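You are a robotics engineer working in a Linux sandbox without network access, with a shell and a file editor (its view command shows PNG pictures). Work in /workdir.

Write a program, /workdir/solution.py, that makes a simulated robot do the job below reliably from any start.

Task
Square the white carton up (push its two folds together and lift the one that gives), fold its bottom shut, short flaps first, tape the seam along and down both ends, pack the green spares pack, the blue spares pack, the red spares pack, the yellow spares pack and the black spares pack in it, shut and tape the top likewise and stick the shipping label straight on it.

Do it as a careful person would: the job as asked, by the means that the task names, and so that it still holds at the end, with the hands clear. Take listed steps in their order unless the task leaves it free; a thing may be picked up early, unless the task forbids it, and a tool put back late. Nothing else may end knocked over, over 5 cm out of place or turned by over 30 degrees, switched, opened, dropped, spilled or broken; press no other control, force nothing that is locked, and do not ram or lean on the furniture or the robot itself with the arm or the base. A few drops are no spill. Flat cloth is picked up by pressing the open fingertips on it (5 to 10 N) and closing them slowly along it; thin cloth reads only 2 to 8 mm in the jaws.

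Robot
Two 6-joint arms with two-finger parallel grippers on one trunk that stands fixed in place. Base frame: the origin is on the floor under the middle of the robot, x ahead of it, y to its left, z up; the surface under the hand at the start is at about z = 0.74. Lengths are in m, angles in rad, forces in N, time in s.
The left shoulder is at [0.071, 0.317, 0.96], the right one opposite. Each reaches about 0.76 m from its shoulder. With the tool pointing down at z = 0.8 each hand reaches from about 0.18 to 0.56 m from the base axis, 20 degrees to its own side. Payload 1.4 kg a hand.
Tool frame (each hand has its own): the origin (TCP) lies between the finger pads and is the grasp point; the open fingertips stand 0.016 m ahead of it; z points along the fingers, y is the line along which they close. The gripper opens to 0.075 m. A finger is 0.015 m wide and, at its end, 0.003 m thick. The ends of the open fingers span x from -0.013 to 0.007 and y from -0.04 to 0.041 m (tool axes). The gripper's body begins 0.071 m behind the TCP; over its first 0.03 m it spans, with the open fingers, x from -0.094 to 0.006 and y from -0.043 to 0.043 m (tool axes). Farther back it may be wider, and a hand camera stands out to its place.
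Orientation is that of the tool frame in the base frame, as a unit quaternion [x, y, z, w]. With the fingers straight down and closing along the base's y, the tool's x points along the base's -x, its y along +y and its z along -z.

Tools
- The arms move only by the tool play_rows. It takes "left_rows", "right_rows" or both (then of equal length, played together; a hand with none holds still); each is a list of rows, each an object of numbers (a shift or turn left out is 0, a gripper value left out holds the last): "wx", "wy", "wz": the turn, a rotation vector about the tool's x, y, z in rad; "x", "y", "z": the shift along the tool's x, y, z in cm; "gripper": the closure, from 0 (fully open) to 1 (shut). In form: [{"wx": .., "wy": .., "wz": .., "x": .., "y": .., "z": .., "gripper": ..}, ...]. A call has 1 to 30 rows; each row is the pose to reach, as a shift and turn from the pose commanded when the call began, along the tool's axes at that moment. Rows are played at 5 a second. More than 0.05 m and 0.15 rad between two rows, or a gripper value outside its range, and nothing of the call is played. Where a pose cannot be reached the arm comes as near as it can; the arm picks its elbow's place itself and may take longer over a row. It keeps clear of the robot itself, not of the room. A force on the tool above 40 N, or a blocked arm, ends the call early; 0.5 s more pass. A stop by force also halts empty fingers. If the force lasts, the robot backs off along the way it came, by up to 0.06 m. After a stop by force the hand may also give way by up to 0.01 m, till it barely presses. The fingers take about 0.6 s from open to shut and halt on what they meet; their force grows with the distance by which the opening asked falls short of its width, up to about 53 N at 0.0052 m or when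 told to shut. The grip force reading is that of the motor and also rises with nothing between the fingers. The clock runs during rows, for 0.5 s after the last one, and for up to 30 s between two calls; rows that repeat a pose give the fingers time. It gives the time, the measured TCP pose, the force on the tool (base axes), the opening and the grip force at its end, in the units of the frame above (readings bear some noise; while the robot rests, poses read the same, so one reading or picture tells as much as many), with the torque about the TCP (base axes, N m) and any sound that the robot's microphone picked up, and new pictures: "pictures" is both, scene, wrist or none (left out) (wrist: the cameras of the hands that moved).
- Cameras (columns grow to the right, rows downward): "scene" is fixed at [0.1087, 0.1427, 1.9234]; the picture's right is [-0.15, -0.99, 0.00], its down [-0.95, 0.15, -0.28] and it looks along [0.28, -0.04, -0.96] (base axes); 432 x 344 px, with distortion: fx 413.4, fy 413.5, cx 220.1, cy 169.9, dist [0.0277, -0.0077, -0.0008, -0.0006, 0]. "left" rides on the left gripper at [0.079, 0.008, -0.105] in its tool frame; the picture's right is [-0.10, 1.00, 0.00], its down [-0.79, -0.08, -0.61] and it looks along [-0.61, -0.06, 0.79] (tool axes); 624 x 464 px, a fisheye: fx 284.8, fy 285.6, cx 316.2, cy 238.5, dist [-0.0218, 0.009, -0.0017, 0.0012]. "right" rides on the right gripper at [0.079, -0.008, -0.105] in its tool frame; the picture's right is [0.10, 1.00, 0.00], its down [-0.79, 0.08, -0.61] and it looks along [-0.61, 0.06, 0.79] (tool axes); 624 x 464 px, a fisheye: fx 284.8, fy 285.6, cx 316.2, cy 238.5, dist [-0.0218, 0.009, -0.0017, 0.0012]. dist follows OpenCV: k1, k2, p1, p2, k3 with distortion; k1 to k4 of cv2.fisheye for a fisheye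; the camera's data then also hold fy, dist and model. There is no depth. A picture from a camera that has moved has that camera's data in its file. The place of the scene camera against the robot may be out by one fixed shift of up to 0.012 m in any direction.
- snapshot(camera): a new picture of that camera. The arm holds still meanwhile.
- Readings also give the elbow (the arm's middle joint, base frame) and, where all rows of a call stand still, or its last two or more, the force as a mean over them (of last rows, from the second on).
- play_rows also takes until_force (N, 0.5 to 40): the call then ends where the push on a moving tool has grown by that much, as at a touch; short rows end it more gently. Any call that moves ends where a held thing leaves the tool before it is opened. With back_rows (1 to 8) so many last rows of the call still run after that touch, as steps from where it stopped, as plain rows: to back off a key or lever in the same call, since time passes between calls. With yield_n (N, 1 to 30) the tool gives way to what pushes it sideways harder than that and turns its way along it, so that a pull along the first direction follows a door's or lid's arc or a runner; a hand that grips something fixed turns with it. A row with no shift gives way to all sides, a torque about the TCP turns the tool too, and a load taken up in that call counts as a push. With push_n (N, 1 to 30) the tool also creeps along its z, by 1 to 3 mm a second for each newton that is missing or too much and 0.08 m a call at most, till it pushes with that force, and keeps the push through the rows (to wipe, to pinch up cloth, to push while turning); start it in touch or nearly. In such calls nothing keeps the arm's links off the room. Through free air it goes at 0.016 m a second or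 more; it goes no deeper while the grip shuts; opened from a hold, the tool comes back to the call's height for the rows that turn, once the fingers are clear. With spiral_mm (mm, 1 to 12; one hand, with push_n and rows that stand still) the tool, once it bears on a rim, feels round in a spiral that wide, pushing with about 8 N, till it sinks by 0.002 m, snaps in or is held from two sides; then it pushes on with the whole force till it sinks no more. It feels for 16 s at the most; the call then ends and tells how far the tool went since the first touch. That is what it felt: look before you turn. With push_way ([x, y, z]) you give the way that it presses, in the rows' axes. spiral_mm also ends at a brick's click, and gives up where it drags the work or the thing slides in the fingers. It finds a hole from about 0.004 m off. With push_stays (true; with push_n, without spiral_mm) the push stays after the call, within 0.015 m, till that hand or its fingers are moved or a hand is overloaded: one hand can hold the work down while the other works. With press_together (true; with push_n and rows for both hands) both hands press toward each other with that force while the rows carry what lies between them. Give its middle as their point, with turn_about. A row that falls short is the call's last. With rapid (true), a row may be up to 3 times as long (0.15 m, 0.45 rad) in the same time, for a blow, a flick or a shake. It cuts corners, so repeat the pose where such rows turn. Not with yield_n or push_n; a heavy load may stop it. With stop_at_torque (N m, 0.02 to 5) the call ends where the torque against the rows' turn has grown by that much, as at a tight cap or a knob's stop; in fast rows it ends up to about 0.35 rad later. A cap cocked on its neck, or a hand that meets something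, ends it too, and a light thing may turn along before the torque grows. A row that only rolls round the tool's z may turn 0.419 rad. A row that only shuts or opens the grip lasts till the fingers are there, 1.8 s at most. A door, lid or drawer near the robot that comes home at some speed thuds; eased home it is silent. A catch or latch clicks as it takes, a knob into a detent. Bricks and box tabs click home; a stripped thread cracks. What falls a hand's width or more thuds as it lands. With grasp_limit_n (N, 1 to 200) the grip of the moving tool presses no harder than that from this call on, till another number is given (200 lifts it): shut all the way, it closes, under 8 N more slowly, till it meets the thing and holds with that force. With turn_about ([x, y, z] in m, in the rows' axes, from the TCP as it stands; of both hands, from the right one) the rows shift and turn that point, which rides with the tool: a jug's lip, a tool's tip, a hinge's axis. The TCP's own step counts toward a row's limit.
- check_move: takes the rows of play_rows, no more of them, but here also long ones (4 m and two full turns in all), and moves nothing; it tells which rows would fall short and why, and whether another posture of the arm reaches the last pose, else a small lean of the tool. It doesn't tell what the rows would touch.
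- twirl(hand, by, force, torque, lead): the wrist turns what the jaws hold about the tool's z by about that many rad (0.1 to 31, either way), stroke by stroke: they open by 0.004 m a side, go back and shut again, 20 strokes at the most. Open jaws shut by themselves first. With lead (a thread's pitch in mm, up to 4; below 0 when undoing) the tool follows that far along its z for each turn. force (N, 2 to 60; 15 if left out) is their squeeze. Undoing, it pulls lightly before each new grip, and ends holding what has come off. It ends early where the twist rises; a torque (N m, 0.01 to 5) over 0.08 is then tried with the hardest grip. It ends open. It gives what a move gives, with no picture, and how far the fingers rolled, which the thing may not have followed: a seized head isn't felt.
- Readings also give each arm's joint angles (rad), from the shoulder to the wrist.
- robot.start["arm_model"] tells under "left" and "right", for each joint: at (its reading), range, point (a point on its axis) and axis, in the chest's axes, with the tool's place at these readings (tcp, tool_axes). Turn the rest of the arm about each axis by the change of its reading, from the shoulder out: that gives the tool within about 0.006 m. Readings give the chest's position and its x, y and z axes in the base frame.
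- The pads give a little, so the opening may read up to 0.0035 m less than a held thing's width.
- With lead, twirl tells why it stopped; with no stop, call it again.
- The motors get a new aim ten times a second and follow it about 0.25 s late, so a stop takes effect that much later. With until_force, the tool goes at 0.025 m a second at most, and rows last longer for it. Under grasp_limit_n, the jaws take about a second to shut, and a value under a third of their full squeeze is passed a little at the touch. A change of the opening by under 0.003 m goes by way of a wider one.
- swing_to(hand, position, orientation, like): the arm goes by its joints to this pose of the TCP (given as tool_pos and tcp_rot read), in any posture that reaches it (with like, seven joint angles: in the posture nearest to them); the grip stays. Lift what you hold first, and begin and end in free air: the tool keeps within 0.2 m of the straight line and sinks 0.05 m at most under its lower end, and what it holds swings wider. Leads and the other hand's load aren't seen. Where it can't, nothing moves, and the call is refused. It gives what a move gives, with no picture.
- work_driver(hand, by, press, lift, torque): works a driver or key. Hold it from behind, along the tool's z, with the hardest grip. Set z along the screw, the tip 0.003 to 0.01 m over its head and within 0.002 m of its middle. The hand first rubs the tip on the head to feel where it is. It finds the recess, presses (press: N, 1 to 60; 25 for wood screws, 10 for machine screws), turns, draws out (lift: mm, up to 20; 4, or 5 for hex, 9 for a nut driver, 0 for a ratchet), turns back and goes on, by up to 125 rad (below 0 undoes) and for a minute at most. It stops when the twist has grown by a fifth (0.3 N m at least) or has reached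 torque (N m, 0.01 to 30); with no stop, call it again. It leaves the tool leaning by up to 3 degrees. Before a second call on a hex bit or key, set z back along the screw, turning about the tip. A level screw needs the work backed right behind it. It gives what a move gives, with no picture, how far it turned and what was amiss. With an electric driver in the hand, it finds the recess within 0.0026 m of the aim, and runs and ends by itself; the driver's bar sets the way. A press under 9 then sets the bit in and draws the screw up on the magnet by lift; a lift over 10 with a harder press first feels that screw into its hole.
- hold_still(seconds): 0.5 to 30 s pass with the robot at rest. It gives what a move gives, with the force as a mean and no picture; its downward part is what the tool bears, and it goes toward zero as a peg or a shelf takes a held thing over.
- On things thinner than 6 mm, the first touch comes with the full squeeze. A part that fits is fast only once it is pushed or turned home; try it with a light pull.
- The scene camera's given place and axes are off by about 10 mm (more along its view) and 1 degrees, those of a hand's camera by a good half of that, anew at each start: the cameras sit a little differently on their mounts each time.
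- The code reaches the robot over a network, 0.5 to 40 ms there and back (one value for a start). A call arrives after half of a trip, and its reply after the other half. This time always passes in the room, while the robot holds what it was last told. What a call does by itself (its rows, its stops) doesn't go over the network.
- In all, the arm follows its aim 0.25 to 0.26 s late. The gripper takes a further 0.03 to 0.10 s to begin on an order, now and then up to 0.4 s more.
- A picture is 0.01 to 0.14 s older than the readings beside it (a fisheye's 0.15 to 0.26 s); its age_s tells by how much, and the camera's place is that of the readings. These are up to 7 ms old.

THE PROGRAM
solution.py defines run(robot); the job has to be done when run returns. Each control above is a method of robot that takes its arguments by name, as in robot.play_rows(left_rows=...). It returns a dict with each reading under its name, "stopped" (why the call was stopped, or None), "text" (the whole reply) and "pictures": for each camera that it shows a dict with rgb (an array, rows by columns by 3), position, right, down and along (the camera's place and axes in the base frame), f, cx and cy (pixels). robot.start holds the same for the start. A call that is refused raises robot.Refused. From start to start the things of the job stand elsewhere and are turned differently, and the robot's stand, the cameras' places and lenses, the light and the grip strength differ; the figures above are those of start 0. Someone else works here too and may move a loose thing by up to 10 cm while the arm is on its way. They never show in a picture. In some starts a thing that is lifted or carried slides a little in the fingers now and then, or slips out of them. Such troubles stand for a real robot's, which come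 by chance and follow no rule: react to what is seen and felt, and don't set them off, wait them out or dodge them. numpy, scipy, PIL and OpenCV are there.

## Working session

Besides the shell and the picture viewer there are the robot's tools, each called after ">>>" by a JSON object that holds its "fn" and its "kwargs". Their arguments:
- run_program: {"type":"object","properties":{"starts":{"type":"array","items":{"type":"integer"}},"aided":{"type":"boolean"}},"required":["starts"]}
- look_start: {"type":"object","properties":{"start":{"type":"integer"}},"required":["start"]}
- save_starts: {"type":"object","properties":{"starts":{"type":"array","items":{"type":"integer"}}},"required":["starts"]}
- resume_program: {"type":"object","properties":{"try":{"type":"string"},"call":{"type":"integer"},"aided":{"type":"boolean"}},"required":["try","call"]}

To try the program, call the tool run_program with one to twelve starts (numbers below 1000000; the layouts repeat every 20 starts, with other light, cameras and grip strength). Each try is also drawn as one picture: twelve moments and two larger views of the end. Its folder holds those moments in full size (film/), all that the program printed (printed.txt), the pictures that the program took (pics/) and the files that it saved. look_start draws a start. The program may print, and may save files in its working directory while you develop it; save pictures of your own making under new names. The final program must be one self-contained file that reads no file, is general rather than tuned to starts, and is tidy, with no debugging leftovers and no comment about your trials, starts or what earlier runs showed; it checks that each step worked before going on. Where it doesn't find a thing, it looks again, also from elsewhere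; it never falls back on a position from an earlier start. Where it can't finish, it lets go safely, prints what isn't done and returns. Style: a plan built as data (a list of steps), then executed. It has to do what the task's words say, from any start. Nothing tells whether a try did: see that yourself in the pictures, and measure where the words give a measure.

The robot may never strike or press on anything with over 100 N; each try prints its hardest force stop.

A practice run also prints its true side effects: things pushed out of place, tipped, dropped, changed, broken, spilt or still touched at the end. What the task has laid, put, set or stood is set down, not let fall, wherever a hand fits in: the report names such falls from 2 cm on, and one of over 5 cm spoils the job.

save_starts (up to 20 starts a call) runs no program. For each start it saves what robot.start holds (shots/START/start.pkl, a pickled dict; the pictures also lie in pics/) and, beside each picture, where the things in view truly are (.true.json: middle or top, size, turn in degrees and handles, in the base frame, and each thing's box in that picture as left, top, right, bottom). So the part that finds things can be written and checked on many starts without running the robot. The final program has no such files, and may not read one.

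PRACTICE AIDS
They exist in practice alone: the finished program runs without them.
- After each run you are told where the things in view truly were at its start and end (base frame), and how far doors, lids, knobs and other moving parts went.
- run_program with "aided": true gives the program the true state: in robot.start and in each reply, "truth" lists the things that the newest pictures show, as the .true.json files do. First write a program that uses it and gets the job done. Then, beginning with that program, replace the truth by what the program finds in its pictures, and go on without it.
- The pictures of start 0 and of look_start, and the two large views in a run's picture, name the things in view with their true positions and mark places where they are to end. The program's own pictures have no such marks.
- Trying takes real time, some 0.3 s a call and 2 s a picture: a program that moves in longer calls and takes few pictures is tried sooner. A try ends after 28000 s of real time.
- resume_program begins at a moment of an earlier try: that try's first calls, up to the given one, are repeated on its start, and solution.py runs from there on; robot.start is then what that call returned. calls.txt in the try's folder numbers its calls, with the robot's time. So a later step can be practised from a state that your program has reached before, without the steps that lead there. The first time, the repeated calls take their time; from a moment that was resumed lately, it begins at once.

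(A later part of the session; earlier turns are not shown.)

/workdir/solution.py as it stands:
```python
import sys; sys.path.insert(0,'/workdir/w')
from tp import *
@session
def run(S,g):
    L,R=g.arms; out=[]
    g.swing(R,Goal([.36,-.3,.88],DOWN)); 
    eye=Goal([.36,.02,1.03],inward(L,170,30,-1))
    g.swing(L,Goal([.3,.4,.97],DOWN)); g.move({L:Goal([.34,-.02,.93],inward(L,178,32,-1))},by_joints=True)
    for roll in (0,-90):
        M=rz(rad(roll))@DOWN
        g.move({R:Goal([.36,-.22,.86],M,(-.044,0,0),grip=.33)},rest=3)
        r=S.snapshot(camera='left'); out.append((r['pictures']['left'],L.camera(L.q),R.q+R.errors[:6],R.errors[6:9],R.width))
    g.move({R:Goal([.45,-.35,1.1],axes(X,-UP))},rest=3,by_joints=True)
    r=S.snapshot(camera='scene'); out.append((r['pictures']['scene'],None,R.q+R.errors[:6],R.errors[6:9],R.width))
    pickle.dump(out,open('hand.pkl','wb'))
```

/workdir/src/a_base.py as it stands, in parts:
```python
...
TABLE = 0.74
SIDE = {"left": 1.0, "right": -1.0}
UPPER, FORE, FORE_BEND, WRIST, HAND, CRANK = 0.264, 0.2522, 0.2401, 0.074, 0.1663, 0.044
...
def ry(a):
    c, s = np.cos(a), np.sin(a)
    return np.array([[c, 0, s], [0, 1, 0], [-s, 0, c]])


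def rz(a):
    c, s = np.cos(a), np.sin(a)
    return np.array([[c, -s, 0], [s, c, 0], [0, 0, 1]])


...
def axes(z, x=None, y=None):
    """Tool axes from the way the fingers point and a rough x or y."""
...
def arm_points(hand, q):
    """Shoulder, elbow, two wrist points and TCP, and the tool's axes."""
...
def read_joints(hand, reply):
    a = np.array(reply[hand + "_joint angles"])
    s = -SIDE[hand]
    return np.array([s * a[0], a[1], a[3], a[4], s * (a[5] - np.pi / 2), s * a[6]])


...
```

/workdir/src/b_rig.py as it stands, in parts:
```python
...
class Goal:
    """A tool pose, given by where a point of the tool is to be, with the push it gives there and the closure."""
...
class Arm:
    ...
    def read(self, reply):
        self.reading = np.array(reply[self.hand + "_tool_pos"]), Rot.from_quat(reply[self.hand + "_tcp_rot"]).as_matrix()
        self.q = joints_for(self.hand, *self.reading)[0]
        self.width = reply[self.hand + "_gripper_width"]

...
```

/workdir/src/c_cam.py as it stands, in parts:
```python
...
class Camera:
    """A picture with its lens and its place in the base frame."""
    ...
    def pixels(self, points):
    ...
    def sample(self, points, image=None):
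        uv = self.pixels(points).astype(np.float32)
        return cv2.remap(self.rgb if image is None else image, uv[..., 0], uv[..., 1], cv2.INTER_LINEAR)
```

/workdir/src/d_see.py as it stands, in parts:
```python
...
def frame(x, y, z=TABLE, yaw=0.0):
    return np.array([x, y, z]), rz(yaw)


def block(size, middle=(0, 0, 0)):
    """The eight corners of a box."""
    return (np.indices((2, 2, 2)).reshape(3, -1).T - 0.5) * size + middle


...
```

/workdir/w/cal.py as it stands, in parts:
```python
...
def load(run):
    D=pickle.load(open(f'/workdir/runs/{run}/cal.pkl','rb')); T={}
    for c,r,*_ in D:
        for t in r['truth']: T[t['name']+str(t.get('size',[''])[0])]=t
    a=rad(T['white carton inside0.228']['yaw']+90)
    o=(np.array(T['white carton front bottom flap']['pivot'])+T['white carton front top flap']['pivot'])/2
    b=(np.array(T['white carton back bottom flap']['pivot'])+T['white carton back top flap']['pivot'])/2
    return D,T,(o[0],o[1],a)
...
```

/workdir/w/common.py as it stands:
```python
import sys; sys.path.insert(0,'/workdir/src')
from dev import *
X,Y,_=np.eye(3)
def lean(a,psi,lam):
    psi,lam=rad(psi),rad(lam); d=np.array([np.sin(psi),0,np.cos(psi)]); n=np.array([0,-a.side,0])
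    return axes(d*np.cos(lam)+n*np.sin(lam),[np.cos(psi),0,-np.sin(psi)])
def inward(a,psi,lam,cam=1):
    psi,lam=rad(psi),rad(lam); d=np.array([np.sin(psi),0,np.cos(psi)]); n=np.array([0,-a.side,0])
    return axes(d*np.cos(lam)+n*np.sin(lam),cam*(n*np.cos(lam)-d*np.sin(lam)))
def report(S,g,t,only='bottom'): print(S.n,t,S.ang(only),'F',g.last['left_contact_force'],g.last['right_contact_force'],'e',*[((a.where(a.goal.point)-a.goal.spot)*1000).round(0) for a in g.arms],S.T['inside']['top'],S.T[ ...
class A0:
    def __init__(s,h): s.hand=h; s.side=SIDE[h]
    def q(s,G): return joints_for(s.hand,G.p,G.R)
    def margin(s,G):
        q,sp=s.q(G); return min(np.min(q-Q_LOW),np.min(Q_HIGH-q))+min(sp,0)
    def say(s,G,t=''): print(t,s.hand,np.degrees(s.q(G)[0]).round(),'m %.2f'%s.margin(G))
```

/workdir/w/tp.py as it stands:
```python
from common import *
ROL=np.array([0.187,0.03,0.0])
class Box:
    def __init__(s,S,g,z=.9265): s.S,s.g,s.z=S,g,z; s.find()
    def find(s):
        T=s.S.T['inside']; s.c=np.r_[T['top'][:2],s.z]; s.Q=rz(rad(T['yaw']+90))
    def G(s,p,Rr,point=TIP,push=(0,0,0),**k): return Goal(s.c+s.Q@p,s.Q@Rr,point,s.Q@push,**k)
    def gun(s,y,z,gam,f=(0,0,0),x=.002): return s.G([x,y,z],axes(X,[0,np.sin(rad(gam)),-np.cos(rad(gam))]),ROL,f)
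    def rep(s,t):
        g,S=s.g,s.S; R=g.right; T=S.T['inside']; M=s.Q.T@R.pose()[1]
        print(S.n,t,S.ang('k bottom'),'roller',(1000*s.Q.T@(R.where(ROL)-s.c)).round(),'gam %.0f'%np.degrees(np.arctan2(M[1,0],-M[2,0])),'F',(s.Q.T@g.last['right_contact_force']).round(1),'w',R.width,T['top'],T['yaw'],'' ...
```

>>> {"fn": "run_program", "kwargs": {"starts": [0], "aided": true}}

```text
start 0: the program ran to its end; ended at 18 s after 9 calls; force stops 0; side effects: none; picture: runs/053_start0/film.png
truly, at the start (base frame, m): white carton middle [0.366, 0.153, 0.742], turned -73.0 degrees; spares pack middle [0.649, 0.178, 0.76], turned 89.0 degrees; white carton inside top [0.323, 0.14, 0.828], turned -73.0 degrees; spares pack middle [0.455, 0.547, 0.756], turned 20.0 degrees; spares pack middle [0.442, 0.365, 0.753], turned -110.0 degrees; spares pack middle [0.551, 0.447, 0.755], turned -124.0 degrees; spares pack middle [0.594, 0.312, 0.752], turned -43.0 degrees; shipping label middle [0.622, -0.415, 0.815], turned -126.0 degrees; white carton back bottom flap middle [0.324, -0.037, 0.752], turned to 0.0 degrees (shut 90.0, open 0.0); white carton back wall middle [0.414, -0.01, 0.752], turned to 178.0 degrees (shut 90.0, open 0.0); white carton front bottom flap middle [0.276, 0.126, 0.742], turned to 0.0 degrees (shut 90.0, open 0.0); white carton left bottom flap middle [0.269, 0.161, 0.749], turned to 0.0 degrees (shut 90.0, open 0.0); white carton back top flap middle [0.504, 0.017, 0.752], turned to 0.0 degrees (shut 90.0, open 0.0); white carton left wall middle [0.356, 0.187, 0.749], turned to 2.0 degrees (shut 90.0, open 0.0); white carton front top flap middle [0.456, 0.18, 0.742], turned to 0.0 degrees (shut 90.0, open 0.0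); red tape gun middle [0.463, -0.256, 0.769], turned 2.0 degrees
truly, at the end (base frame, m): white carton middle [0.366, 0.153, 0.742], turned -73.0 degrees; spares pack middle [0.649, 0.178, 0.76], turned 89.0 degrees; spares pack middle [0.455, 0.547, 0.756], turned 20.0 degrees; spares pack middle [0.442, 0.365, 0.753], turned -110.0 degrees; spares pack middle [0.551, 0.447, 0.755], turned -124.0 degrees; spares pack middle [0.594, 0.312, 0.752], turned -43.0 degrees; shipping label middle [0.622, -0.415, 0.815], turned -126.0 degrees; white carton back bottom flap middle [0.324, -0.037, 0.752], turned to 0.0 degrees (shut 90.0, open 0.0); white carton back wall middle [0.414, -0.01, 0.752], turned to 178.0 degrees (shut 90.0, open 0.0); white carton front bottom flap middle [0.276, 0.126, 0.742], turned to 0.0 degrees (shut 90.0, open 0.0); white carton back top flap middle [0.504, 0.017, 0.752], turned to 0.0 degrees (shut 90.0, open 0.0); white carton left bottom flap middle [0.269, 0.161, 0.749], turned to 0.0 degrees (shut 90.0, open 0.0); white carton left wall middle [0.356, 0.187, 0.749], turned to 2.0 degrees (shut 90.0, open 0.0); white carton front top flap middle [0.456, 0.18, 0.742], turned to 0.0 degrees (shut 90.0, open 0.0); white carton left top flap middle [0.442, 0.212, 0.749], turned to 0.0 degrees (shut 90.0, open 0.0); red tape gun middle [0.463, -0.256, 0.769], turned 2.0 degrees
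truly, parts that move: white carton back bottom flap turns from 90 (shut) to 0 (open) degrees: 0 at the start, 0 to 0 on the way, 0 at the end; white carton back wall turns from 90 (shut) to 0 (open) degrees: 178 at the start, 178 to 178 on the way, 178 at the end; white carton front bottom flap turns from 90 (shut) to 0 (open) degrees: 0 at the start, 0 to 0 on the way, 0 at the end; white carton left bottom flap turns from 90 (shut) to 0 (open) degrees: 0 at the start, 0 to 0 on the way, 0 at the end; white carton back top flap turns from 90 (shut) to 0 (open) degrees: 0 at the start, 0 to 0 on the way, 0 at the end; white carton left wall turns from 90 (shut) to 0 (open) degrees: 2 at the start, 2 to 2 on the way, 2 at the end; white carton front top flap turns from 90 (shut) to 0 (open) degrees: 0 at the start, 0 to 0 on the way, 0 at the end; white carton left top flap turns from 90 (shut) to 0 (open) degrees: 0 at the start, 0 to 0 on the way, 0 at the end
real 12
```

```bash
cd /workdir; cat > w/t.py <<'E'
import sys; sys.path.insert(0,'/workdir/src')
from d_see import *
import pickle
ims=[]
for k,(pic,cam,q,sh,w) in enumerate(pickle.load(open('/workdir/runs/053_start0/hand.pkl','rb'))):
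    c=Camera(pic)
    if cam: c.p,c.R=cam
    P,R=arm_points('right',q); p=P[4]+sh
    s=1500; U,V=np.meshgrid(np.arange(-.17,.17,1/s),np.arange(-.3,.04,1/s))
    ax,off=((0,0),(1,-.02),(1,-.044))[k]
    pts=p+U[...,None]*R[:,ax]+V[...,None]*R[:,2]+off*R[:,0]
    im=c.sample(pts)[...,::-1]; im=(255*(im/255.)**.6).astype(np.uint8).copy()
    for u in np.arange(-.16,.17,.02):
        for v in np.arange(-.3,.04,.02): cv2.circle(im,(round((u+.17)*s),round((v+.3)*s)),2 if abs(u*10-round(u*10))<.01 or abs(v*10-round(v*10))<.01 else 1,(0,0,255),-1)
    ims.append(im); print(w,R.T@(c.p-p))
cv2.imwrite('/workdir/w/a.png',np.hstack(ims))
E
python3 w/t.py
```

```text
0.05 [-0.03448881  0.32294073 -0.11954615]
0.05 [ 0.28001397 -0.00931548 -0.11786354]
0.05 [-0.82082098  0.4973925  -0.34257145]
```

View /workdir/w/a.png

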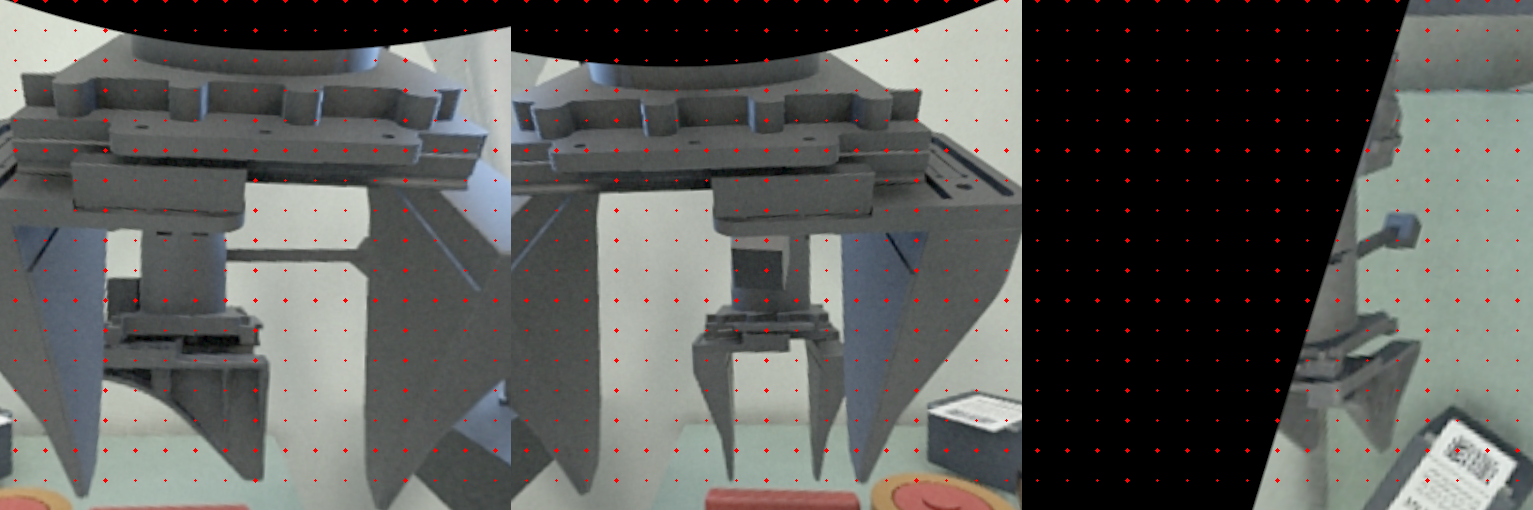

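```bash
cd /workdir; cat > src/b_body.py <<'E'
from a_base import *

FINGER = np.array([[0.002, 0.0015, 0.013, 0.003], [-0.005, 0.0015, 0.013, 0.003], [-0.018, 0.002, -0.003, 0.003],
                   [0.003, 0.004, -0.02, 0.004], [-0.033, 0.003, -0.02, 0.004], [0, 0.01, -0.04, 0.006],
                   [-0.055, 0.006, -0.042, 0.006], [0, 0.018, -0.062, 0.008], [-0.045, 0.018, -0.062, 0.008],
                   [-0.089, 0.012, -0.058, 0.008]])
PALM = np.array([[x, y, -0.082, 0.011] for x in (-0.084, -0.004) for y in (-0.033, 0, 0.033)]
                + [[-CRANK, 0, -0.095, 0.03], [-CRANK, 0, -0.125, 0.03], [-CRANK, 0, -HAND, 0.04],
                   [0.01, 0, -0.128, 0.007], [0.045, 0, -0.128, 0.007], [0.086, 0, -0.118, 0.019]])


class Frame:
    """A place and axes in the base frame."""

    def __init__(self, p, R=np.eye(3)):
        self.p, self.R = np.array(p, float), R
        self.yaw = np.arctan2(R[1, 0], R[0, 0])

    def __call__(self, points):
        return np.asarray(points, float) @ self.R.T + self.p

    def local(self, points):
        return (np.asarray(points, float) - self.p) @ self.R

    def then(self, p=(0, 0, 0), R=np.eye(3)):
        return Frame(self(p), self.R @ R)

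    def box(self, size, middle=(0, 0, 0), R=np.eye(3)):
        return np.c_[self.R @ R, self(middle), np.asarray(size) / 2]

    def balls(self, balls):
        return np.c_[self(balls[:, :3]), balls[:, 3]]


def standing(x, y, yaw, z=TABLE):
    return Frame([x, y, z], rz(yaw))


def hand_balls(width):
    """Balls (middle and radius, tool axes) that outline a hand opened this wide."""
    finger = FINGER + [0, width / 2, 0, 0]
    return np.r_[finger, finger * [1, -1, 1, 1], PALM]


def arm_balls(hand, q, tool):
    """Balls that outline an arm, followed by those that ride with its tool."""
    (shoulder, elbow, wrist, knuckle, tcp), R = arm_points(hand, q)
    swivel = rz(q[0])
    ridge = elbow - swivel @ ry(q[1] + q[2])[:, 0] * 0.06
    out = -swivel @ ry(q[1] + q[2] + q[3])[:, 0]
    middles = [shoulder + (elbow - shoulder) * k for k in (0, 0.25, 0.5, 0.75, 1)]
    middles += [ridge + (wrist - ridge) * k for k in (0.2, 0.4, 0.6, 0.8, 1)] + [wrist + out * 0.045, knuckle + out * 0.06]
    radii = [0.055, 0.038, 0.038, 0.038, 0.052, 0.042, 0.035, 0.035, 0.035, 0.043, 0.03, 0.037]
    return np.r_[np.c_[middles, radii], Frame(tcp, R).balls(tool)]


def box_gaps(balls, boxes):
    """The distance of each ball from the nearest box."""
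    boxes = np.asarray(boxes)
    d = np.abs((balls[None, :, :3] - boxes[:, None, :, 3]) @ boxes[:, :, :3]) - boxes[:, None, :, 4]
    return (np.linalg.norm(np.maximum(d, 0), axis=2) + np.minimum(d.max(2), 0)).min(0) - balls[:, 3]


def ball_gaps(balls, others):
    """The distance of each ball from the nearest of the others."""
    return (np.linalg.norm(balls[:, None, :3] - others[:, :3], axis=2) - others[:, 3]).min(1) - balls[:, 3]


BASE = Frame([0, 0, 0])
TRUNK = [BASE.box([0.26, 0.84, 0.03], [0, 0, 0.885]), BASE.box([0.1, 0.1, 1.5], [-0.01, 0, 0.75]), BASE.box([0.24, 0.3, 0.2], [0, 0, 1.45])]
E
cat > w/t.py <<'E'
import sys; sys.path.insert(0,'/workdir/src')
from d_see import *
from b_body import *
import pickle
ims=[]
def draw(c,im,B):
    for b in B:
        uv=c.pixels(b[:3]); cv2.circle(im,tuple(int(v) for v in uv*2),int(2*c.f[0]*b[3]/np.linalg.norm(b[:3]-c.p)),(0,0,255),1)
for i in (11,13):
    s=pickle.load(open(f'/workdir/shots/{i}/start.pkl','rb')); c=Camera(s['pictures']['scene'])
    im=cv2.resize(c.rgb[...,::-1],None,fx=2,fy=2); im=(255*(im/255.)**.6).astype(np.uint8).copy()
    for h in SIDE: draw(c,im,arm_balls(h,read_joints(h,s),hand_balls(.075)))
    for b in TRUNK:
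        P=block(2*b[:,4])@b[:,:3].T+b[:,3]; uv=(2*c.pixels(P)).astype(int)
        for j in range(8):
            for k in (1,2,4):
                if j^k>j: cv2.line(im,tuple(map(int,uv[j])),tuple(map(int,uv[j^k])),(0,255,255),1)
    ims.append(im)
cv2.imwrite('/workdir/w/a.png',np.hstack(ims))
E
python3 w/t.py
```

```text
(no output)
```

View /workdir/w/a.png

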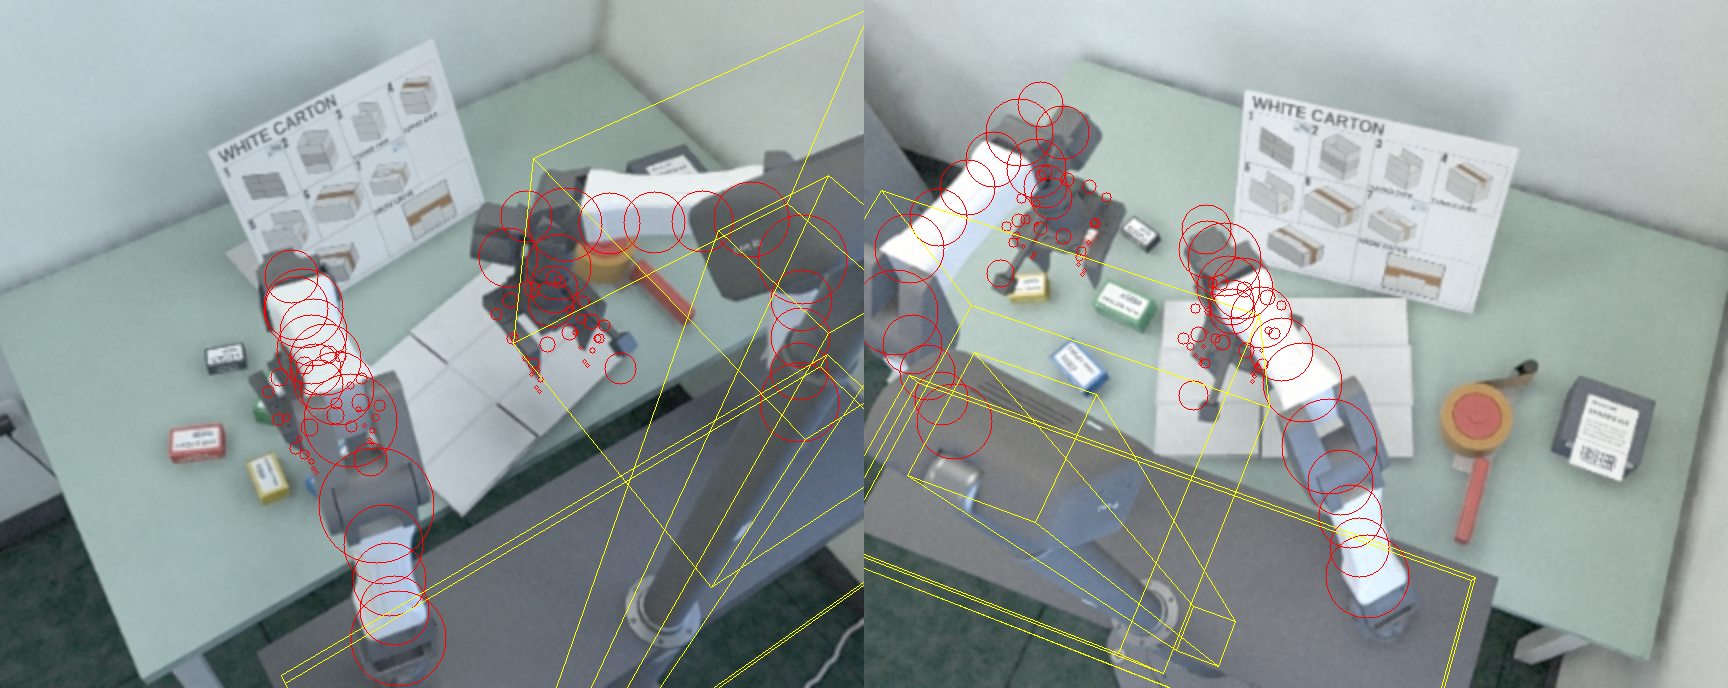

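```bash
cd /workdir; python3 - <<'E'
s=open('src/b_body.py').read()
s=s[:s.index('TRUNK =')]+'TRUNK = [BASE.box([0.28, 0.88, 0.03], [0, 0, 0.885]), BASE.box([0.09, 0.09, 1.5], [-0.05, 0, 0.75]), BASE.box([0.2, 0.28, 0.16], [-0.04, 0, 1.45])]\n'
open('src/b_body.py','w').write(s)
E
cat > w/ex.py <<'E'
import sys; sys.path.insert(0,'/workdir/w')
from common import *
from b_body import *
L,R=A0('left'),A0('right'); ROL=np.array([0.187,0.03,0.0])
GUN=np.array([[x,0,0,.016] for x in(-.05,-.025,0,.06)]+[[.131+.028*np.cos(a),.027+.028*np.sin(a),0,.028] for a in np.arange(8)*np.pi/4]+[[.2,-.01,0,.02]])
GUNT=np.c_[(GUN[:,:3]-[.045,0,0])*[1,-1,-1],GUN[:,3]]
def balls(a,G,w=0,gun=False): return arm_balls(a.hand,a.q(G)[0],np.r_[hand_balls(w),GUNT] if gun else hand_balls(w))
def sc(a,G,w=0,gun=False,other=None,boxes=[]):
    m=a.margin(G)
    if m<-.05: return m
    B=balls(a,G,w,gun); m=min(m,10*box_gaps(B[2:],TRUNK+[BASE.box([2,2,.1],[1.1,0,.69])]).min())
    if boxes: m=min(m,10*box_gaps(np.r_[B[2:12],B[32:44]],boxes).min()+.1)
    if other is not None: m=min(m,10*ball_gaps(B,other).min())
    return m
def study(cx,cy,yaw,z):
    F=standing(cx,cy,rad(yaw),z); G=lambda p,Rr,point=TIP:Goal(F(p),F.R@Rr,point)
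    box=[F.box([.178,.248,.3],[0,0,-.15])]
    on=lambda s,al,y,r:np.array([s*(.087-r*np.sin(rad(al))),y,r*np.cos(rad(al))])
    o={}
    for s in(1,-1):
        o['far' if s>0 else 'near']=max((min(sc(L,G(on(s,al,.11+out,.064),inward(L,180-s*al,lam,cam),(0,0,0)),boxes=box) for al,out in((81,0),(81,.04),(40,0),(0,0))),(lam,cam)) for lam in(30,45,60,70,80,90,100,110) for cam in(1,-1))
    o['holder']=max((sc(R,G([-.04,0,-.025],lean(R,psi,0)),.075),psi) for psi in(150,165,180))
    o['Rseam']=max((min(sc(R,G([0,-.07,h],inward(R,180,lam,cam)),.075) for h in(0,.07)),(lam,cam)) for lam in(10,20,30) for cam in(1,-1))
    o['Lseam']=max((min(sc(L,G([0,.085,h],inward(L,180,lam,cam)),.075) for h in(0,.03)),(lam,cam)) for lam in(10,20,30) for cam in(1,-1))
    gun=lambda y,h,gam:G([0,y,h],axes(X,[0,np.sin(rad(gam)),-np.cos(rad(gam))]),ROL)
    o['gun0']=(min(sc(R,gun(*k),.022,True) for k in((-.16,-.06,15),(-.13,.02,15),(.02,.014,30))),)
    best=(-9,)
    for g1,g2 in((-72,-52),(-60,-52),(-52,-52)):
        gs=[gun(.128,.012,g1),gun(.136,-.062,g2)]; m=min(sc(R,k,.022,True) for k in gs)
        if m<best[0]: continue
        B=np.vstack([balls(R,k,.022,True) for k in gs])
        for x in(-.055,0,.055):
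            for y in(.07,.03,-.01):
                p=F([x,y,0]); az=np.arctan2(p[1]-.3,p[0]-.06)
                for lean_,side in((0,0),(15,0),(30,0),(15,20),(15,-20)):
                    for roll in(-90,0,90):
                        A=Goal(p,rz(az)@ry(-rad(lean_))@rx(rad(side))@DOWN@rz(rad(roll)),TIP)
                        if min(m,L.margin(A))>best[0]: best=max(best,(min(m,sc(L,A,other=B)),(g1,x,y,lean_,side,roll)))
    o['cross']=best
    return o
if __name__=='__main__':
  for z in(.9265,.842):
    for yaw in(0,15,30):
        print('z',z,'yaw',yaw)
        for cx in(.36,.40,.44,.48,.52):
            row=''
            for cy in(-.15,-.1,-.05,0):
                o=study(cx,cy,yaw,z); k=sorted(o,key=lambda k:o[k][0]); row+=f' | {o[k[0]][0]:5.2f} {k[0]:5s} {o[k[1]][0]:5.2f} {k[1]:5s}'
            print(f'{cx:.2f}',row)
E
time python3 w/ex.py
```

```text
z 0.9265 yaw 0
0.36  |  0.10 far    0.12 cross |  0.07 far    0.08 near  |  0.06 near   0.11 far   | -0.41 cross -0.27 near 
0.40  |  0.14 Rseam  0.16 far   |  0.12 far    0.19 near  |  0.05 near   0.17 far   | -0.65 cross -0.38 near 
0.44  |  0.09 Rseam  0.21 Lseam |  0.17 near   0.18 Rseam |  0.04 near   0.21 far   | -0.94 cross -0.50 near 
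0.48  | -0.10 Lseam -0.01 Rseam |  0.01 Lseam  0.09 Rseam | -0.22 cross  0.04 near  | -1.30 cross -0.63 near 
0.52  | -0.21 Rseam -0.14 Lseam | -0.09 Rseam  0.04 Lseam | -0.64 cross -0.01 Rseam | -1.73 cross -0.81 near 
z 0.9265 yaw 15
0.36  |  0.05 Rseam  0.07 far   |  0.03 cross  0.07 far   | -0.06 cross  0.03 far   | -0.05 cross  0.02 near 
0.40  | -0.01 Rseam  0.10 far   |  0.01 Rseam  0.07 cross | -0.01 cross  0.06 far   |  0.01 cross  0.03 near 
0.44  | -0.12 Rseam  0.10 cross | -0.12 Rseam  0.08 cross | -0.06 Rseam  0.07 far   | -0.02 Rseam  0.05 near 
0.48  | -0.50 Rseam  0.06 cross | -0.59 Rseam  0.10 cross | -0.52 Rseam  0.12 far   | -0.55 Rseam  0.10 far  
0.52  | -1.25 Rseam -0.39 Lseam | -1.40 Rseam  0.06 cross | -1.36 Rseam  0.20 far   | -1.40 Rseam  0.09 cross
z 0.9265 yaw 30
0.36  | -0.02 Rseam  0.14 far   | -0.02 Rseam  0.07 far   | -0.04 Rseam  0.07 far   | -0.06 Rseam -0.00 cross
0.40  | -0.10 Rseam  0.15 far   | -0.12 Rseam  0.07 far   | -0.18 Rseam  0.07 far   | -0.29 Rseam  0.04 far  
0.44  | -0.25 Rseam  0.15 far   | -0.34 Rseam  0.09 far   | -0.69 Rseam  0.07 far   | -1.08 Rseam  0.01 cross
0.48  | -0.88 Rseam  0.07 cross | -1.09 Rseam  0.15 far   | -1.41 Rseam  0.07 far   | -1.84 Rseam  0.05 cross
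0.52  | -1.66 Rseam -0.04 Lseam | -1.88 Rseam  0.02 cross | -2.21 Rseam  0.12 cross | -2.64 Rseam  0.08 far  
z 0.842 yaw 0
0.36  | -0.07 far   -0.02 gun0  | -0.22 far   -0.10 gun0  | -0.15 far   -0.13 gun0  | -0.13 cross -0.10 gun0 
0.40  |  0.01 far    0.10 gun0  | -0.07 far    0.03 near  | -0.09 near   0.00 far   | -0.36 cross -0.19 near 
0.44  | -0.01 far    0.12 near  | -0.01 far    0.07 near  |  0.03 near   0.07 far   | -0.66 cross -0.33 near 
0.48  |  0.12 far    0.22 gun0  |  0.10 far    0.15 near  |  0.04 near   0.20 far   | -1.02 cross -0.49 near 
0.52  | -0.06 Lseam  0.20 Rseam |  0.08 Lseam  0.13 near  | -0.34 cross  0.03 near  | -1.44 cross -0.69 near 
z 0.842 yaw 15
0.36  | -0.23 far    0.03 cross | -0.27 far    0.03 cross | -0.33 far    0.03 cross | -0.55 far   -0.29 cross
0.40  | -0.02 far    0.03 cross | -0.06 far    0.03 cross | -0.25 far    0.03 cross | -0.36 far   -0.03 cross
0.44  |  0.03 far    0.16 cross |  0.01 far    0.14 near  | -0.15 far    0.03 near  | -0.21 far    0.03 near 
0.48  |  0.05 far    0.13 Rseam |  0.03 far    0.11 Rseam | -0.05 far    0.12 Rseam | -0.11 far    0.03 near 
0.52  | -0.11 Rseam  0.07 far   | -0.34 Rseam  0.03 far   | -0.44 Rseam -0.06 far   | -0.48 Rseam -0.04 far  
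z 0.842 yaw 30
0.36  | -0.26 far   -0.13 cross | -0.39 far   -0.13 cross | -0.39 far   -0.13 cross | -0.41 far   -0.14 cross
0.40  | -0.21 far    0.03 cross | -0.19 far    0.03 cross | -0.33 far    0.03 cross | -0.20 far    0.03 cross
0.44  |  0.03 cross  0.03 far   |  0.03 cross  0.03 far   | -0.01 far    0.03 cross | -0.16 far   -0.03 Rseam
0.48  |  0.01 Rseam  0.07 cross | -0.04 Rseam  0.03 far   | -0.30 Rseam  0.03 far   | -0.73 Rseam -0.08 far  
0.52  | -0.55 Rseam  0.07 far   | -0.77 Rseam  0.07 far   | -1.10 Rseam  0.03 far   | -1.54 Rseam  0.01 far  
real	0m10.468s
user	0m10.652s
sys	0m0.016s
```

```bash
cd /workdir; cat > w/t.py <<'E'
from ex import *
on=lambda s,al,y,r:np.array([s*(.087-r*np.sin(rad(al))),y,r*np.cos(rad(al))])
for z in(.842,.9265):
  for cx,cy in((.42,0),(.42,-.1),(.46,0),(.46,-.1)):
    for yaw in(-30,-15,0,15):
        F=standing(cx,cy,rad(yaw),z); box=[F.box([.178,.248,.3],[0,0,-.15])]; row=f'{z} {cx} {cy:4} {yaw:3d}'
        for s in(1,-1):
            f=lambda al,out,lam,cam:sc(L,Goal(F(on(s,al,.11+out,.064)),F.R@inward(L,180-s*al,lam,cam)),boxes=box)
            for top in(60,76):
                m,k=max((min(f(al,out,lam,cam) for al,out in((top,0),(top,.03),(40,0),(0,0))),(lam,cam)) for lam in range(10,125,5) for cam in(1,-1))
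                row+=f' | {"far" if s>0 else "near"}{top} {m:5.2f} {k[0]:3d},{k[1]:2d}'
        print(row)
E
cd w; python3 t.py
```

```text
0.842 0.42    0 -30 | far60 -1.29  10,-1 | far76 -1.29  10,-1 | near60 -1.05  95, 1 | near76 -1.01  95, 1
0.842 0.42    0 -15 | far60 -0.07  40, 1 | far76 -0.07  40, 1 | near60 -0.51  80, 1 | near76 -0.56  90, 1
0.842 0.42    0   0 | far60  0.47  60,-1 | far76  0.21  70, 1 | near60  0.03  80, 1 | near76 -0.18  80, 1
0.842 0.42    0  15 | far60  0.43  20,-1 | far76  0.07  20,-1 | near60  0.25  55,-1 | near76  0.07  65,-1
0.842 0.42 -0.1 -30 | far60 -2.31  25, 1 | far76 -2.31  25, 1 | near60 -1.36 120, 1 | near76 -1.31  95, 1
0.842 0.42 -0.1 -15 | far60  0.19  75,-1 | far76  0.19  75,-1 | near60 -0.32  85, 1 | near76 -0.52  85, 1
0.842 0.42 -0.1   0 | far60  0.52  45,-1 | far76  0.10  30,-1 | near60  0.17  65,-1 | near76  0.12  85,-1
0.842 0.42 -0.1  15 | far60  0.50  40,-1 | far76  0.12  35,-1 | near60  0.34  75,-1 | near76  0.20  70,-1
0.842 0.46    0 -30 | far60 -2.16  10,-1 | far76 -2.16  10,-1 | near60 -1.37 120,-1 | near76 -1.37 120,-1
0.842 0.46    0 -15 | far60 -1.03  35, 1 | far76 -1.03  35, 1 | near60 -0.72  85, 1 | near76 -0.76  90, 1
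0.842 0.46    0   0 | far60  0.50  60,-1 | far76  0.31  65, 1 | near60 -0.10  80, 1 | near76 -0.29  85, 1
0.842 0.46    0  15 | far60  0.45  30,-1 | far76  0.08  20,-1 | near60  0.22  60,-1 | near76  0.07  80,-1
0.842 0.46 -0.1 -30 | far60 -3.30  15, 1 | far76 -3.30  15, 1 | near60 -1.05 120,-1 | near76 -1.05 120,-1
0.842 0.46 -0.1 -15 | far60 -0.76  85,-1 | far76 -0.76  85,-1 | near60 -0.58  85, 1 | near76 -0.77  85, 1
0.842 0.46 -0.1   0 | far60  0.57  55,-1 | far76  0.12  45,-1 | near60  0.13  70,-1 | near76  0.12  90,-1
0.842 0.46 -0.1  15 | far60  0.52  45,-1 | far76  0.12  35,-1 | near60  0.35  80,-1 | near76  0.24  75,-1
0.9265 0.42    0 -30 | far60 -2.31  10,-1 | far76 -2.31  10,-1 | near60 -1.10  95, 1 | near76 -1.06  95, 1
0.9265 0.42    0 -15 | far60 -0.82  50, 1 | far76 -0.82  50, 1 | near60 -0.66  80, 1 | near76 -0.70  90, 1
0.9265 0.42    0   0 | far60  0.41  65,-1 | far76  0.37  60, 1 | near60 -0.18  80, 1 | near76 -0.37  80, 1
0.9265 0.42    0  15 | far60  0.43  35,-1 | far76  0.15  60,-1 | near60  0.17  65,-1 | near76  0.14  85,-1
0.9265 0.42 -0.1 -30 | far60 -3.10  45, 1 | far76 -3.10  45, 1 | near60 -1.31  95, 1 | near76 -1.31  95, 1
0.9265 0.42 -0.1 -15 | far60  0.03  85,-1 | far76  0.03  85,-1 | near60 -0.49  85, 1 | near76 -0.66  85, 1
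0.9265 0.42 -0.1   0 | far60  0.58  60,-1 | far76  0.30  70,-1 | near60  0.21  90,-1 | near76  0.20  90,-1
0.9265 0.42 -0.1  15 | far60  0.53  50,-1 | far76  0.19  65,-1 | near60  0.40  80,-1 | near76  0.32  80,-1
0.9265 0.46    0 -30 | far60 -3.18  10,-1 | far76 -3.18  10,-1 | near60 -1.40 120,-1 | near76 -1.40 120,-1
0.9265 0.46    0 -15 | far60 -1.77  50, 1 | far76 -1.77  50, 1 | near60 -0.84  85, 1 | near76 -0.87  90, 1
0.9265 0.46    0   0 | far60  0.38  65, 1 | far76  0.37  65, 1 | near60 -0.29  80, 1 | near76 -0.45  85, 1
0.9265 0.46    0  15 | far60  0.49  45,-1 | far76  0.21  65,-1 | near60  0.23  90,-1 | near76  0.14  85,-1
0.9265 0.46 -0.1 -30 | far60 -4.16  35, 1 | far76 -4.16  35, 1 | near60 -1.18 120,-1 | near76 -1.18 120,-1
0.9265 0.46 -0.1 -15 | far60 -1.02  85, 1 | far76 -1.02  85, 1 | near60 -0.71  85, 1 | near76 -0.88  85, 1
0.9265 0.46 -0.1   0 | far60  0.49  65,-1 | far76  0.35  70,-1 | near60  0.19  90,-1 | near76  0.18  90,-1
0.9265 0.46 -0.1  15 | far60  0.60  60,-1 | far76  0.26  65,-1 | near60  0.44  85,-1 | near76  0.33  80,-1
```

```bash
cd /workdir; cat w/cal4.py w/cal5.py; cat runs/017_start0/solution.py; cat runs/025_start0/solution.py | tail -n +4; cat runs/033_start0/solution.py | tail -n +3
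```

```text
from cal3 import *
np.set_printoptions(precision=1)
def cols(h,o):
    q=o['q']; P,R=arm_points(h,q); t=rz(q[0]); c=(o['p0']+o['p'])/2
    fr=[np.eye(3),t,t@ry(q[1]),t@ry(q[1]+q[2]-FORE_BEND),t@ry(q[1]+q[2]+q[3]),t@ry(q[1]+q[2]+q[3])@rx(q[4]),R]
    org=[arm_base(h),arm_base(h),P[0],P[1],P[2],P[3],P[3]]; axi=[None,2,1,1,1,0,2]
    tr=lambda a:np.r_[a,0,0,0]; ro=lambda a,b:np.r_[np.cross(a,c-b),a]; C={}
    for k in range(7):
        for i in range(3):
            C[f't{k}'+'xyz'[i]]=tr(fr[k][:,i]); C[f'r{k}'+'xyz'[i]]=ro(fr[k][:,i],org[k] if k<6 else c)
        if k:
            J=ro(fr[k][:,axi[k]],org[k])
            for n,f in TERMS.items(): C[f'{n}{k}']=J*f(o)[k-1]
    return C
S=[]
for st in[19,7,0,12]:
  for h in SIDE:
    O=data(st,h); W=[]
    for o in O:
        T=np.eye(6); T[3:,3:]=o['R']; cov=T@o['cov']@T.T*9+np.diag([.0005**2]*3+[.001**2]*3); W.append(np.linalg.inv(np.linalg.cholesky(cov)))
    S.append((st,h,[{k:w@v for k,v in cols(h,o).items()} for o,w in zip(O,W)],np.array([w@np.r_[o['p']-o['p0'],rotvec(o['R']@o['R0'].T)] for o,w in zip(O,W)]),W))
def fit(s,names):
    A=np.array([[c[n] for n in names] for c in s[2]]).transpose(0,2,1); y=s[3]; w=np.ones(len(y))
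    for it in range(6):
        a=(A*w[:,None,None]).reshape(-1,len(names)); x=np.linalg.solve(a.T@a+np.eye(len(names))*100,a.T@(y*w[:,None]).ravel()); r=A@x-y; e=(r**2).mean(1); w=1/np.sqrt(1+e/2)
    return x,np.median(e)*y.size/(y.size-len(names)),r
names=[f'off{k}' for k in range(1,7)]+[a+b for a in('t6','r6') for b in 'xyz']
for it in range(9):
    sc={n:[fit(s,names+[n])[1] for s in S] for n in S[0][2][0] if n not in names}; o=sorted(sc,key=lambda n:np.mean(np.log(sc[n])))
    print([(n,round(float(np.exp(np.mean(np.log(sc[n])))),2)) for n in o[:5]],np.array(sc[o[0]])); names.append(o[0])
print(names)
for s in S: print(s[0],s[1][0],fit(s,names[:18])[0]*1000)
from cal3 import *
from b_rig import *
np.set_printoptions(precision=1); out=[]
SG=np.r_[.006,.006,.008,.08,.025,.03,[.02]*3,[.008]*3,[.01]*3]
for st in[19,7,0,12]:
    s=pickle.load(open(f'/workdir/shots/{st}/start.pkl','rb')); e={}
    for h in SIDE:
        a=Arm(h,s); O=data(st,h)
        def f(x):
            r=[]
            for o in O:
                p,R=a.camera(o['q'],x); r.append(np.linalg.solve(np.linalg.cholesky(o['cov']*9+np.diag([.001**2]*3+[.002**2]*3)),np.r_[p-o['p'],rotvec(o['R'].T@R)]))
            return np.ravel(r)
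        x=least_squares(lambda x:np.r_[f(x),x/SG],np.zeros(15),loss='soft_l1').x; x=least_squares(lambda x:np.r_[soft(f(x)),x/SG],x).x; e[h]=x
        q=joints_for(h,arm_base(h)+[.3,0,-.15],DOWN)[0]
        print(st,h[0],x*1000,'ref err',(a.pose(q,x)[0]-a.pose(q)[0])*1000)
    out.append((s['pictures']['scene']['position'],e))
pickle.dump(out,open('/workdir/w/errors.pkl','wb'))
import sys; sys.path.insert(0,'/workdir/src')
from dev import *
@session
def run(S,g):
    rng=np.random.default_rng(1); D=[]
    g.swing('right',[0.3,-0.4,0.98],DOWN); g.swing('left',[0.3,0.4,0.98],DOWN)
    r=S.snapshot(camera='scene'); D.append(('scene',r,None,None))
    C=np.array(S.T['white carton']['centre']) if 'white carton' in S.T else np.array([.4,.15,.74])
    def sample(h):
        s=SIDE[h]
        while 1:
            q=rng.uniform(Q_LOW+.15,Q_HIGH-.15); q[0]=-s*rng.uniform(-.5,.8)
            P,R=arm_points(h,q); p=P[-1]; c=p+R@[.079,0,-.105]; a=R@[-.61,0,.79]
            if min(p[2],c[2],P[3][2])<.92 or p[2]>1.15 or min(p[0],c[0],P[3][0])<.24 or p[0]>.55 or min(p[1]*s,c[1]*s,P[3][1]*s)<.1 or p[1]*s>.5: continue
            if a@unit(C+[.05,.1*s,0]-c)>.85: return p,R
    for k in range(18):
        P={}
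        for h in SIDE:
            while 1:
                P[h]=g.arc(h,g.aim[h],sample(h))
                if all(p[2]>.9 and p[1]*SIDE[h]>.1 and .22<p[0]<.58 for p,R in P[h]) and len(P[h])<16: break
        g.play(P); first=g.last
        g.play({h:[g.aim[h]] for h in SIDE})
        for h in SIDE: D.append((h,S.snapshot(camera=h),g.aim[h],(first,g.last)))
    pickle.dump(D,open('cal.pkl','wb'))
def run(S,g):
    L,R=g.arms
    def left(F,Q,tilt,d=0,h=0,f=(0,0,0),**k): return Goal(F+Q@[0,.004+d,.002+h],Q@rx(rad(-tilt))@DOWN,TIP,Q@f,**k)
    def right(F,Q,a,tilt,f=(0,0,0),d=0,h=0,**k): return Goal(F+Q@[0,-.24-.17*np.cos(rad(a))-d,.004+.17*np.sin(rad(a))+h],Q@rx(rad(tilt))@DOWN,[0,-.002,.008],Q@f,**k)
    def rep(t): print(S.n,t,S.ang('wall'),S.T['back wall']['pivot'],'F',g.last['left_contact_force'],g.last['right_contact_force'],'e',((L.where()-L.goal.spot)*1000).round(0),((R.where(R.goal.point)-R.goal.spot)*1000).round(0))
    F=np.array([.42,.132,.74]); Q=rz(0); g.snap('scene')
    def state():
        g.snap('scene'); T=S.T['back wall']; a=180-T['now']; Q=rz(np.arctan2(-T['axis'][1],-T['axis'][0]))
        F=np.r_[T['pivot'][:2],.74]+Q@[0,.24+.17*np.cos(rad(a)),0]; return F,Q,a
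    def release():
        F,Q,a=state()
        for a in[130,115,105,95,85,75,65]:
            g.move({R:right(F,Q,a,min(45,95-a/2),h=.02,d=.015)},speed=.05); print(a,S.T['right wall']['now'],end=' | ')
        g.move({R:R.goal.but([0,-.04,.02])}); rep('free')
    def over():
        F,Q,a=state()
        g.move({L:[left(F,Q,48,.03,.06),left(F,Q,48,.003)],R:[right(F,Q,a,45,d=.02,h=.02)]})
        g.move({R:[right(F,Q,b,45) for b in np.linspace(a,95,4)]+[right(F,Q,100,35,[0,2,-8])]},speed=.06)
        g.move({L:[L.goal.but([0,.05,.05]),L.goal.but([0,.2,.12])]})
        g.move({R:[right(F,Q,a,85-a/2,[0,2,-8]) for a in(115,129)]},speed=.06); rep('over')
    S.hold_still(seconds=15); release()
    over(); release()
    over(); S.hold_still(seconds=30); release()
    over(); S.hold_still(seconds=30); S.hold_still(seconds=30); release()
    g.move({R:Goal([.33,-.3,.95],DOWN)}); g.snap('scene'); S.hold_still(seconds=20); rep('later')
@session
def run(S,g):
    L,R=g.arms; c=np.array([.441,.001,.876]); rep=lambda t:report(S,g,t)
    def pinch(al,out=0,**k): return Goal(c+[.087,.102+out,.0505]+(-X*np.sin(rad(al))+UP*np.cos(rad(al)))*.064,inward(L,180-al,45,1),**k)
    g.move({a:a.goal.but(Y*a.side*.12+UP*.05) for a in g.arms})
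    hold=tip(c+[-.04,0,.047-.022],lean(R,165,0))
    g.move({R:hold.but([0,-.1,.12],R=lean(R,150,20),grip=0),L:pinch(0,.09,grip=.3)},by_joints=True)
    g.move({R:[hold.but(UP*.06),hold.but(push=-4*UP)],L:pinch(0)},speed=.08); rep('ready')
    g.grip(1,L)
    g.move({L:[pinch(al) for al in(20,40,55)]},speed=.05); rep(55)
    g.move({R:[hold.but(UP*.06),hold.but([0,-.03,.125],R=lean(R,150,10))]},speed=.1); rep('up')
    def near(x,z,f=(0,0,0),**k): return tip(c+[x,.02,.0505+.004+z],inward(R,178,20,-1),push=f,**k)
    g.move({R:near(-.065,.105),L:pinch(68)},by_joints=True); rep('round')
    g.move({R:near(-.065,.058)},speed=.1); g.snap('scene','right')
    for al in [0,20,40,55,66]:
        n=np.array([np.cos(rad(al)),0,-np.sin(rad(al))])*3.2
        g.move({R:near(-.089+.0375+.058*np.sin(rad(al)),.058*np.cos(rad(al)),n),L:pinch(68,push=-n*[.7,0,0])},speed=.05); rep(al)
    g.move({R:near(0,.02,-4*UP),L:pinch(68)}); g.snap('scene','left'); rep('both')
    g.move({L:pinch(68).but(UP*.003,grip=.82)},rest=2); g.move({L:pinch(68,.07).but(UP*.003)},speed=.08); rep('out')
    for z,f in[(.01,8),(0,8),(0,12)]:
        g.move({R:near(0,z,-f*UP)},speed=.05); rep(z)
    g.snap('scene','left','right')
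    seam=tip(c+[0,.09,.0545],inward(L,180,45,-1))
    g.move({L:L.goal.but([0,.05,.08])}); g.move({L:seam.but([0,.08,.08],grip=.1)},by_joints=True); g.move({L:[seam.but(UP*.02),seam,seam.but(push=-12*UP)]},speed=.06); rep('held')
    g.move({R:[near(0,.04),near(0,.06).but(-Y*.2)]},speed=.1); rep('away')
    g.snap('scene','left','right')
```

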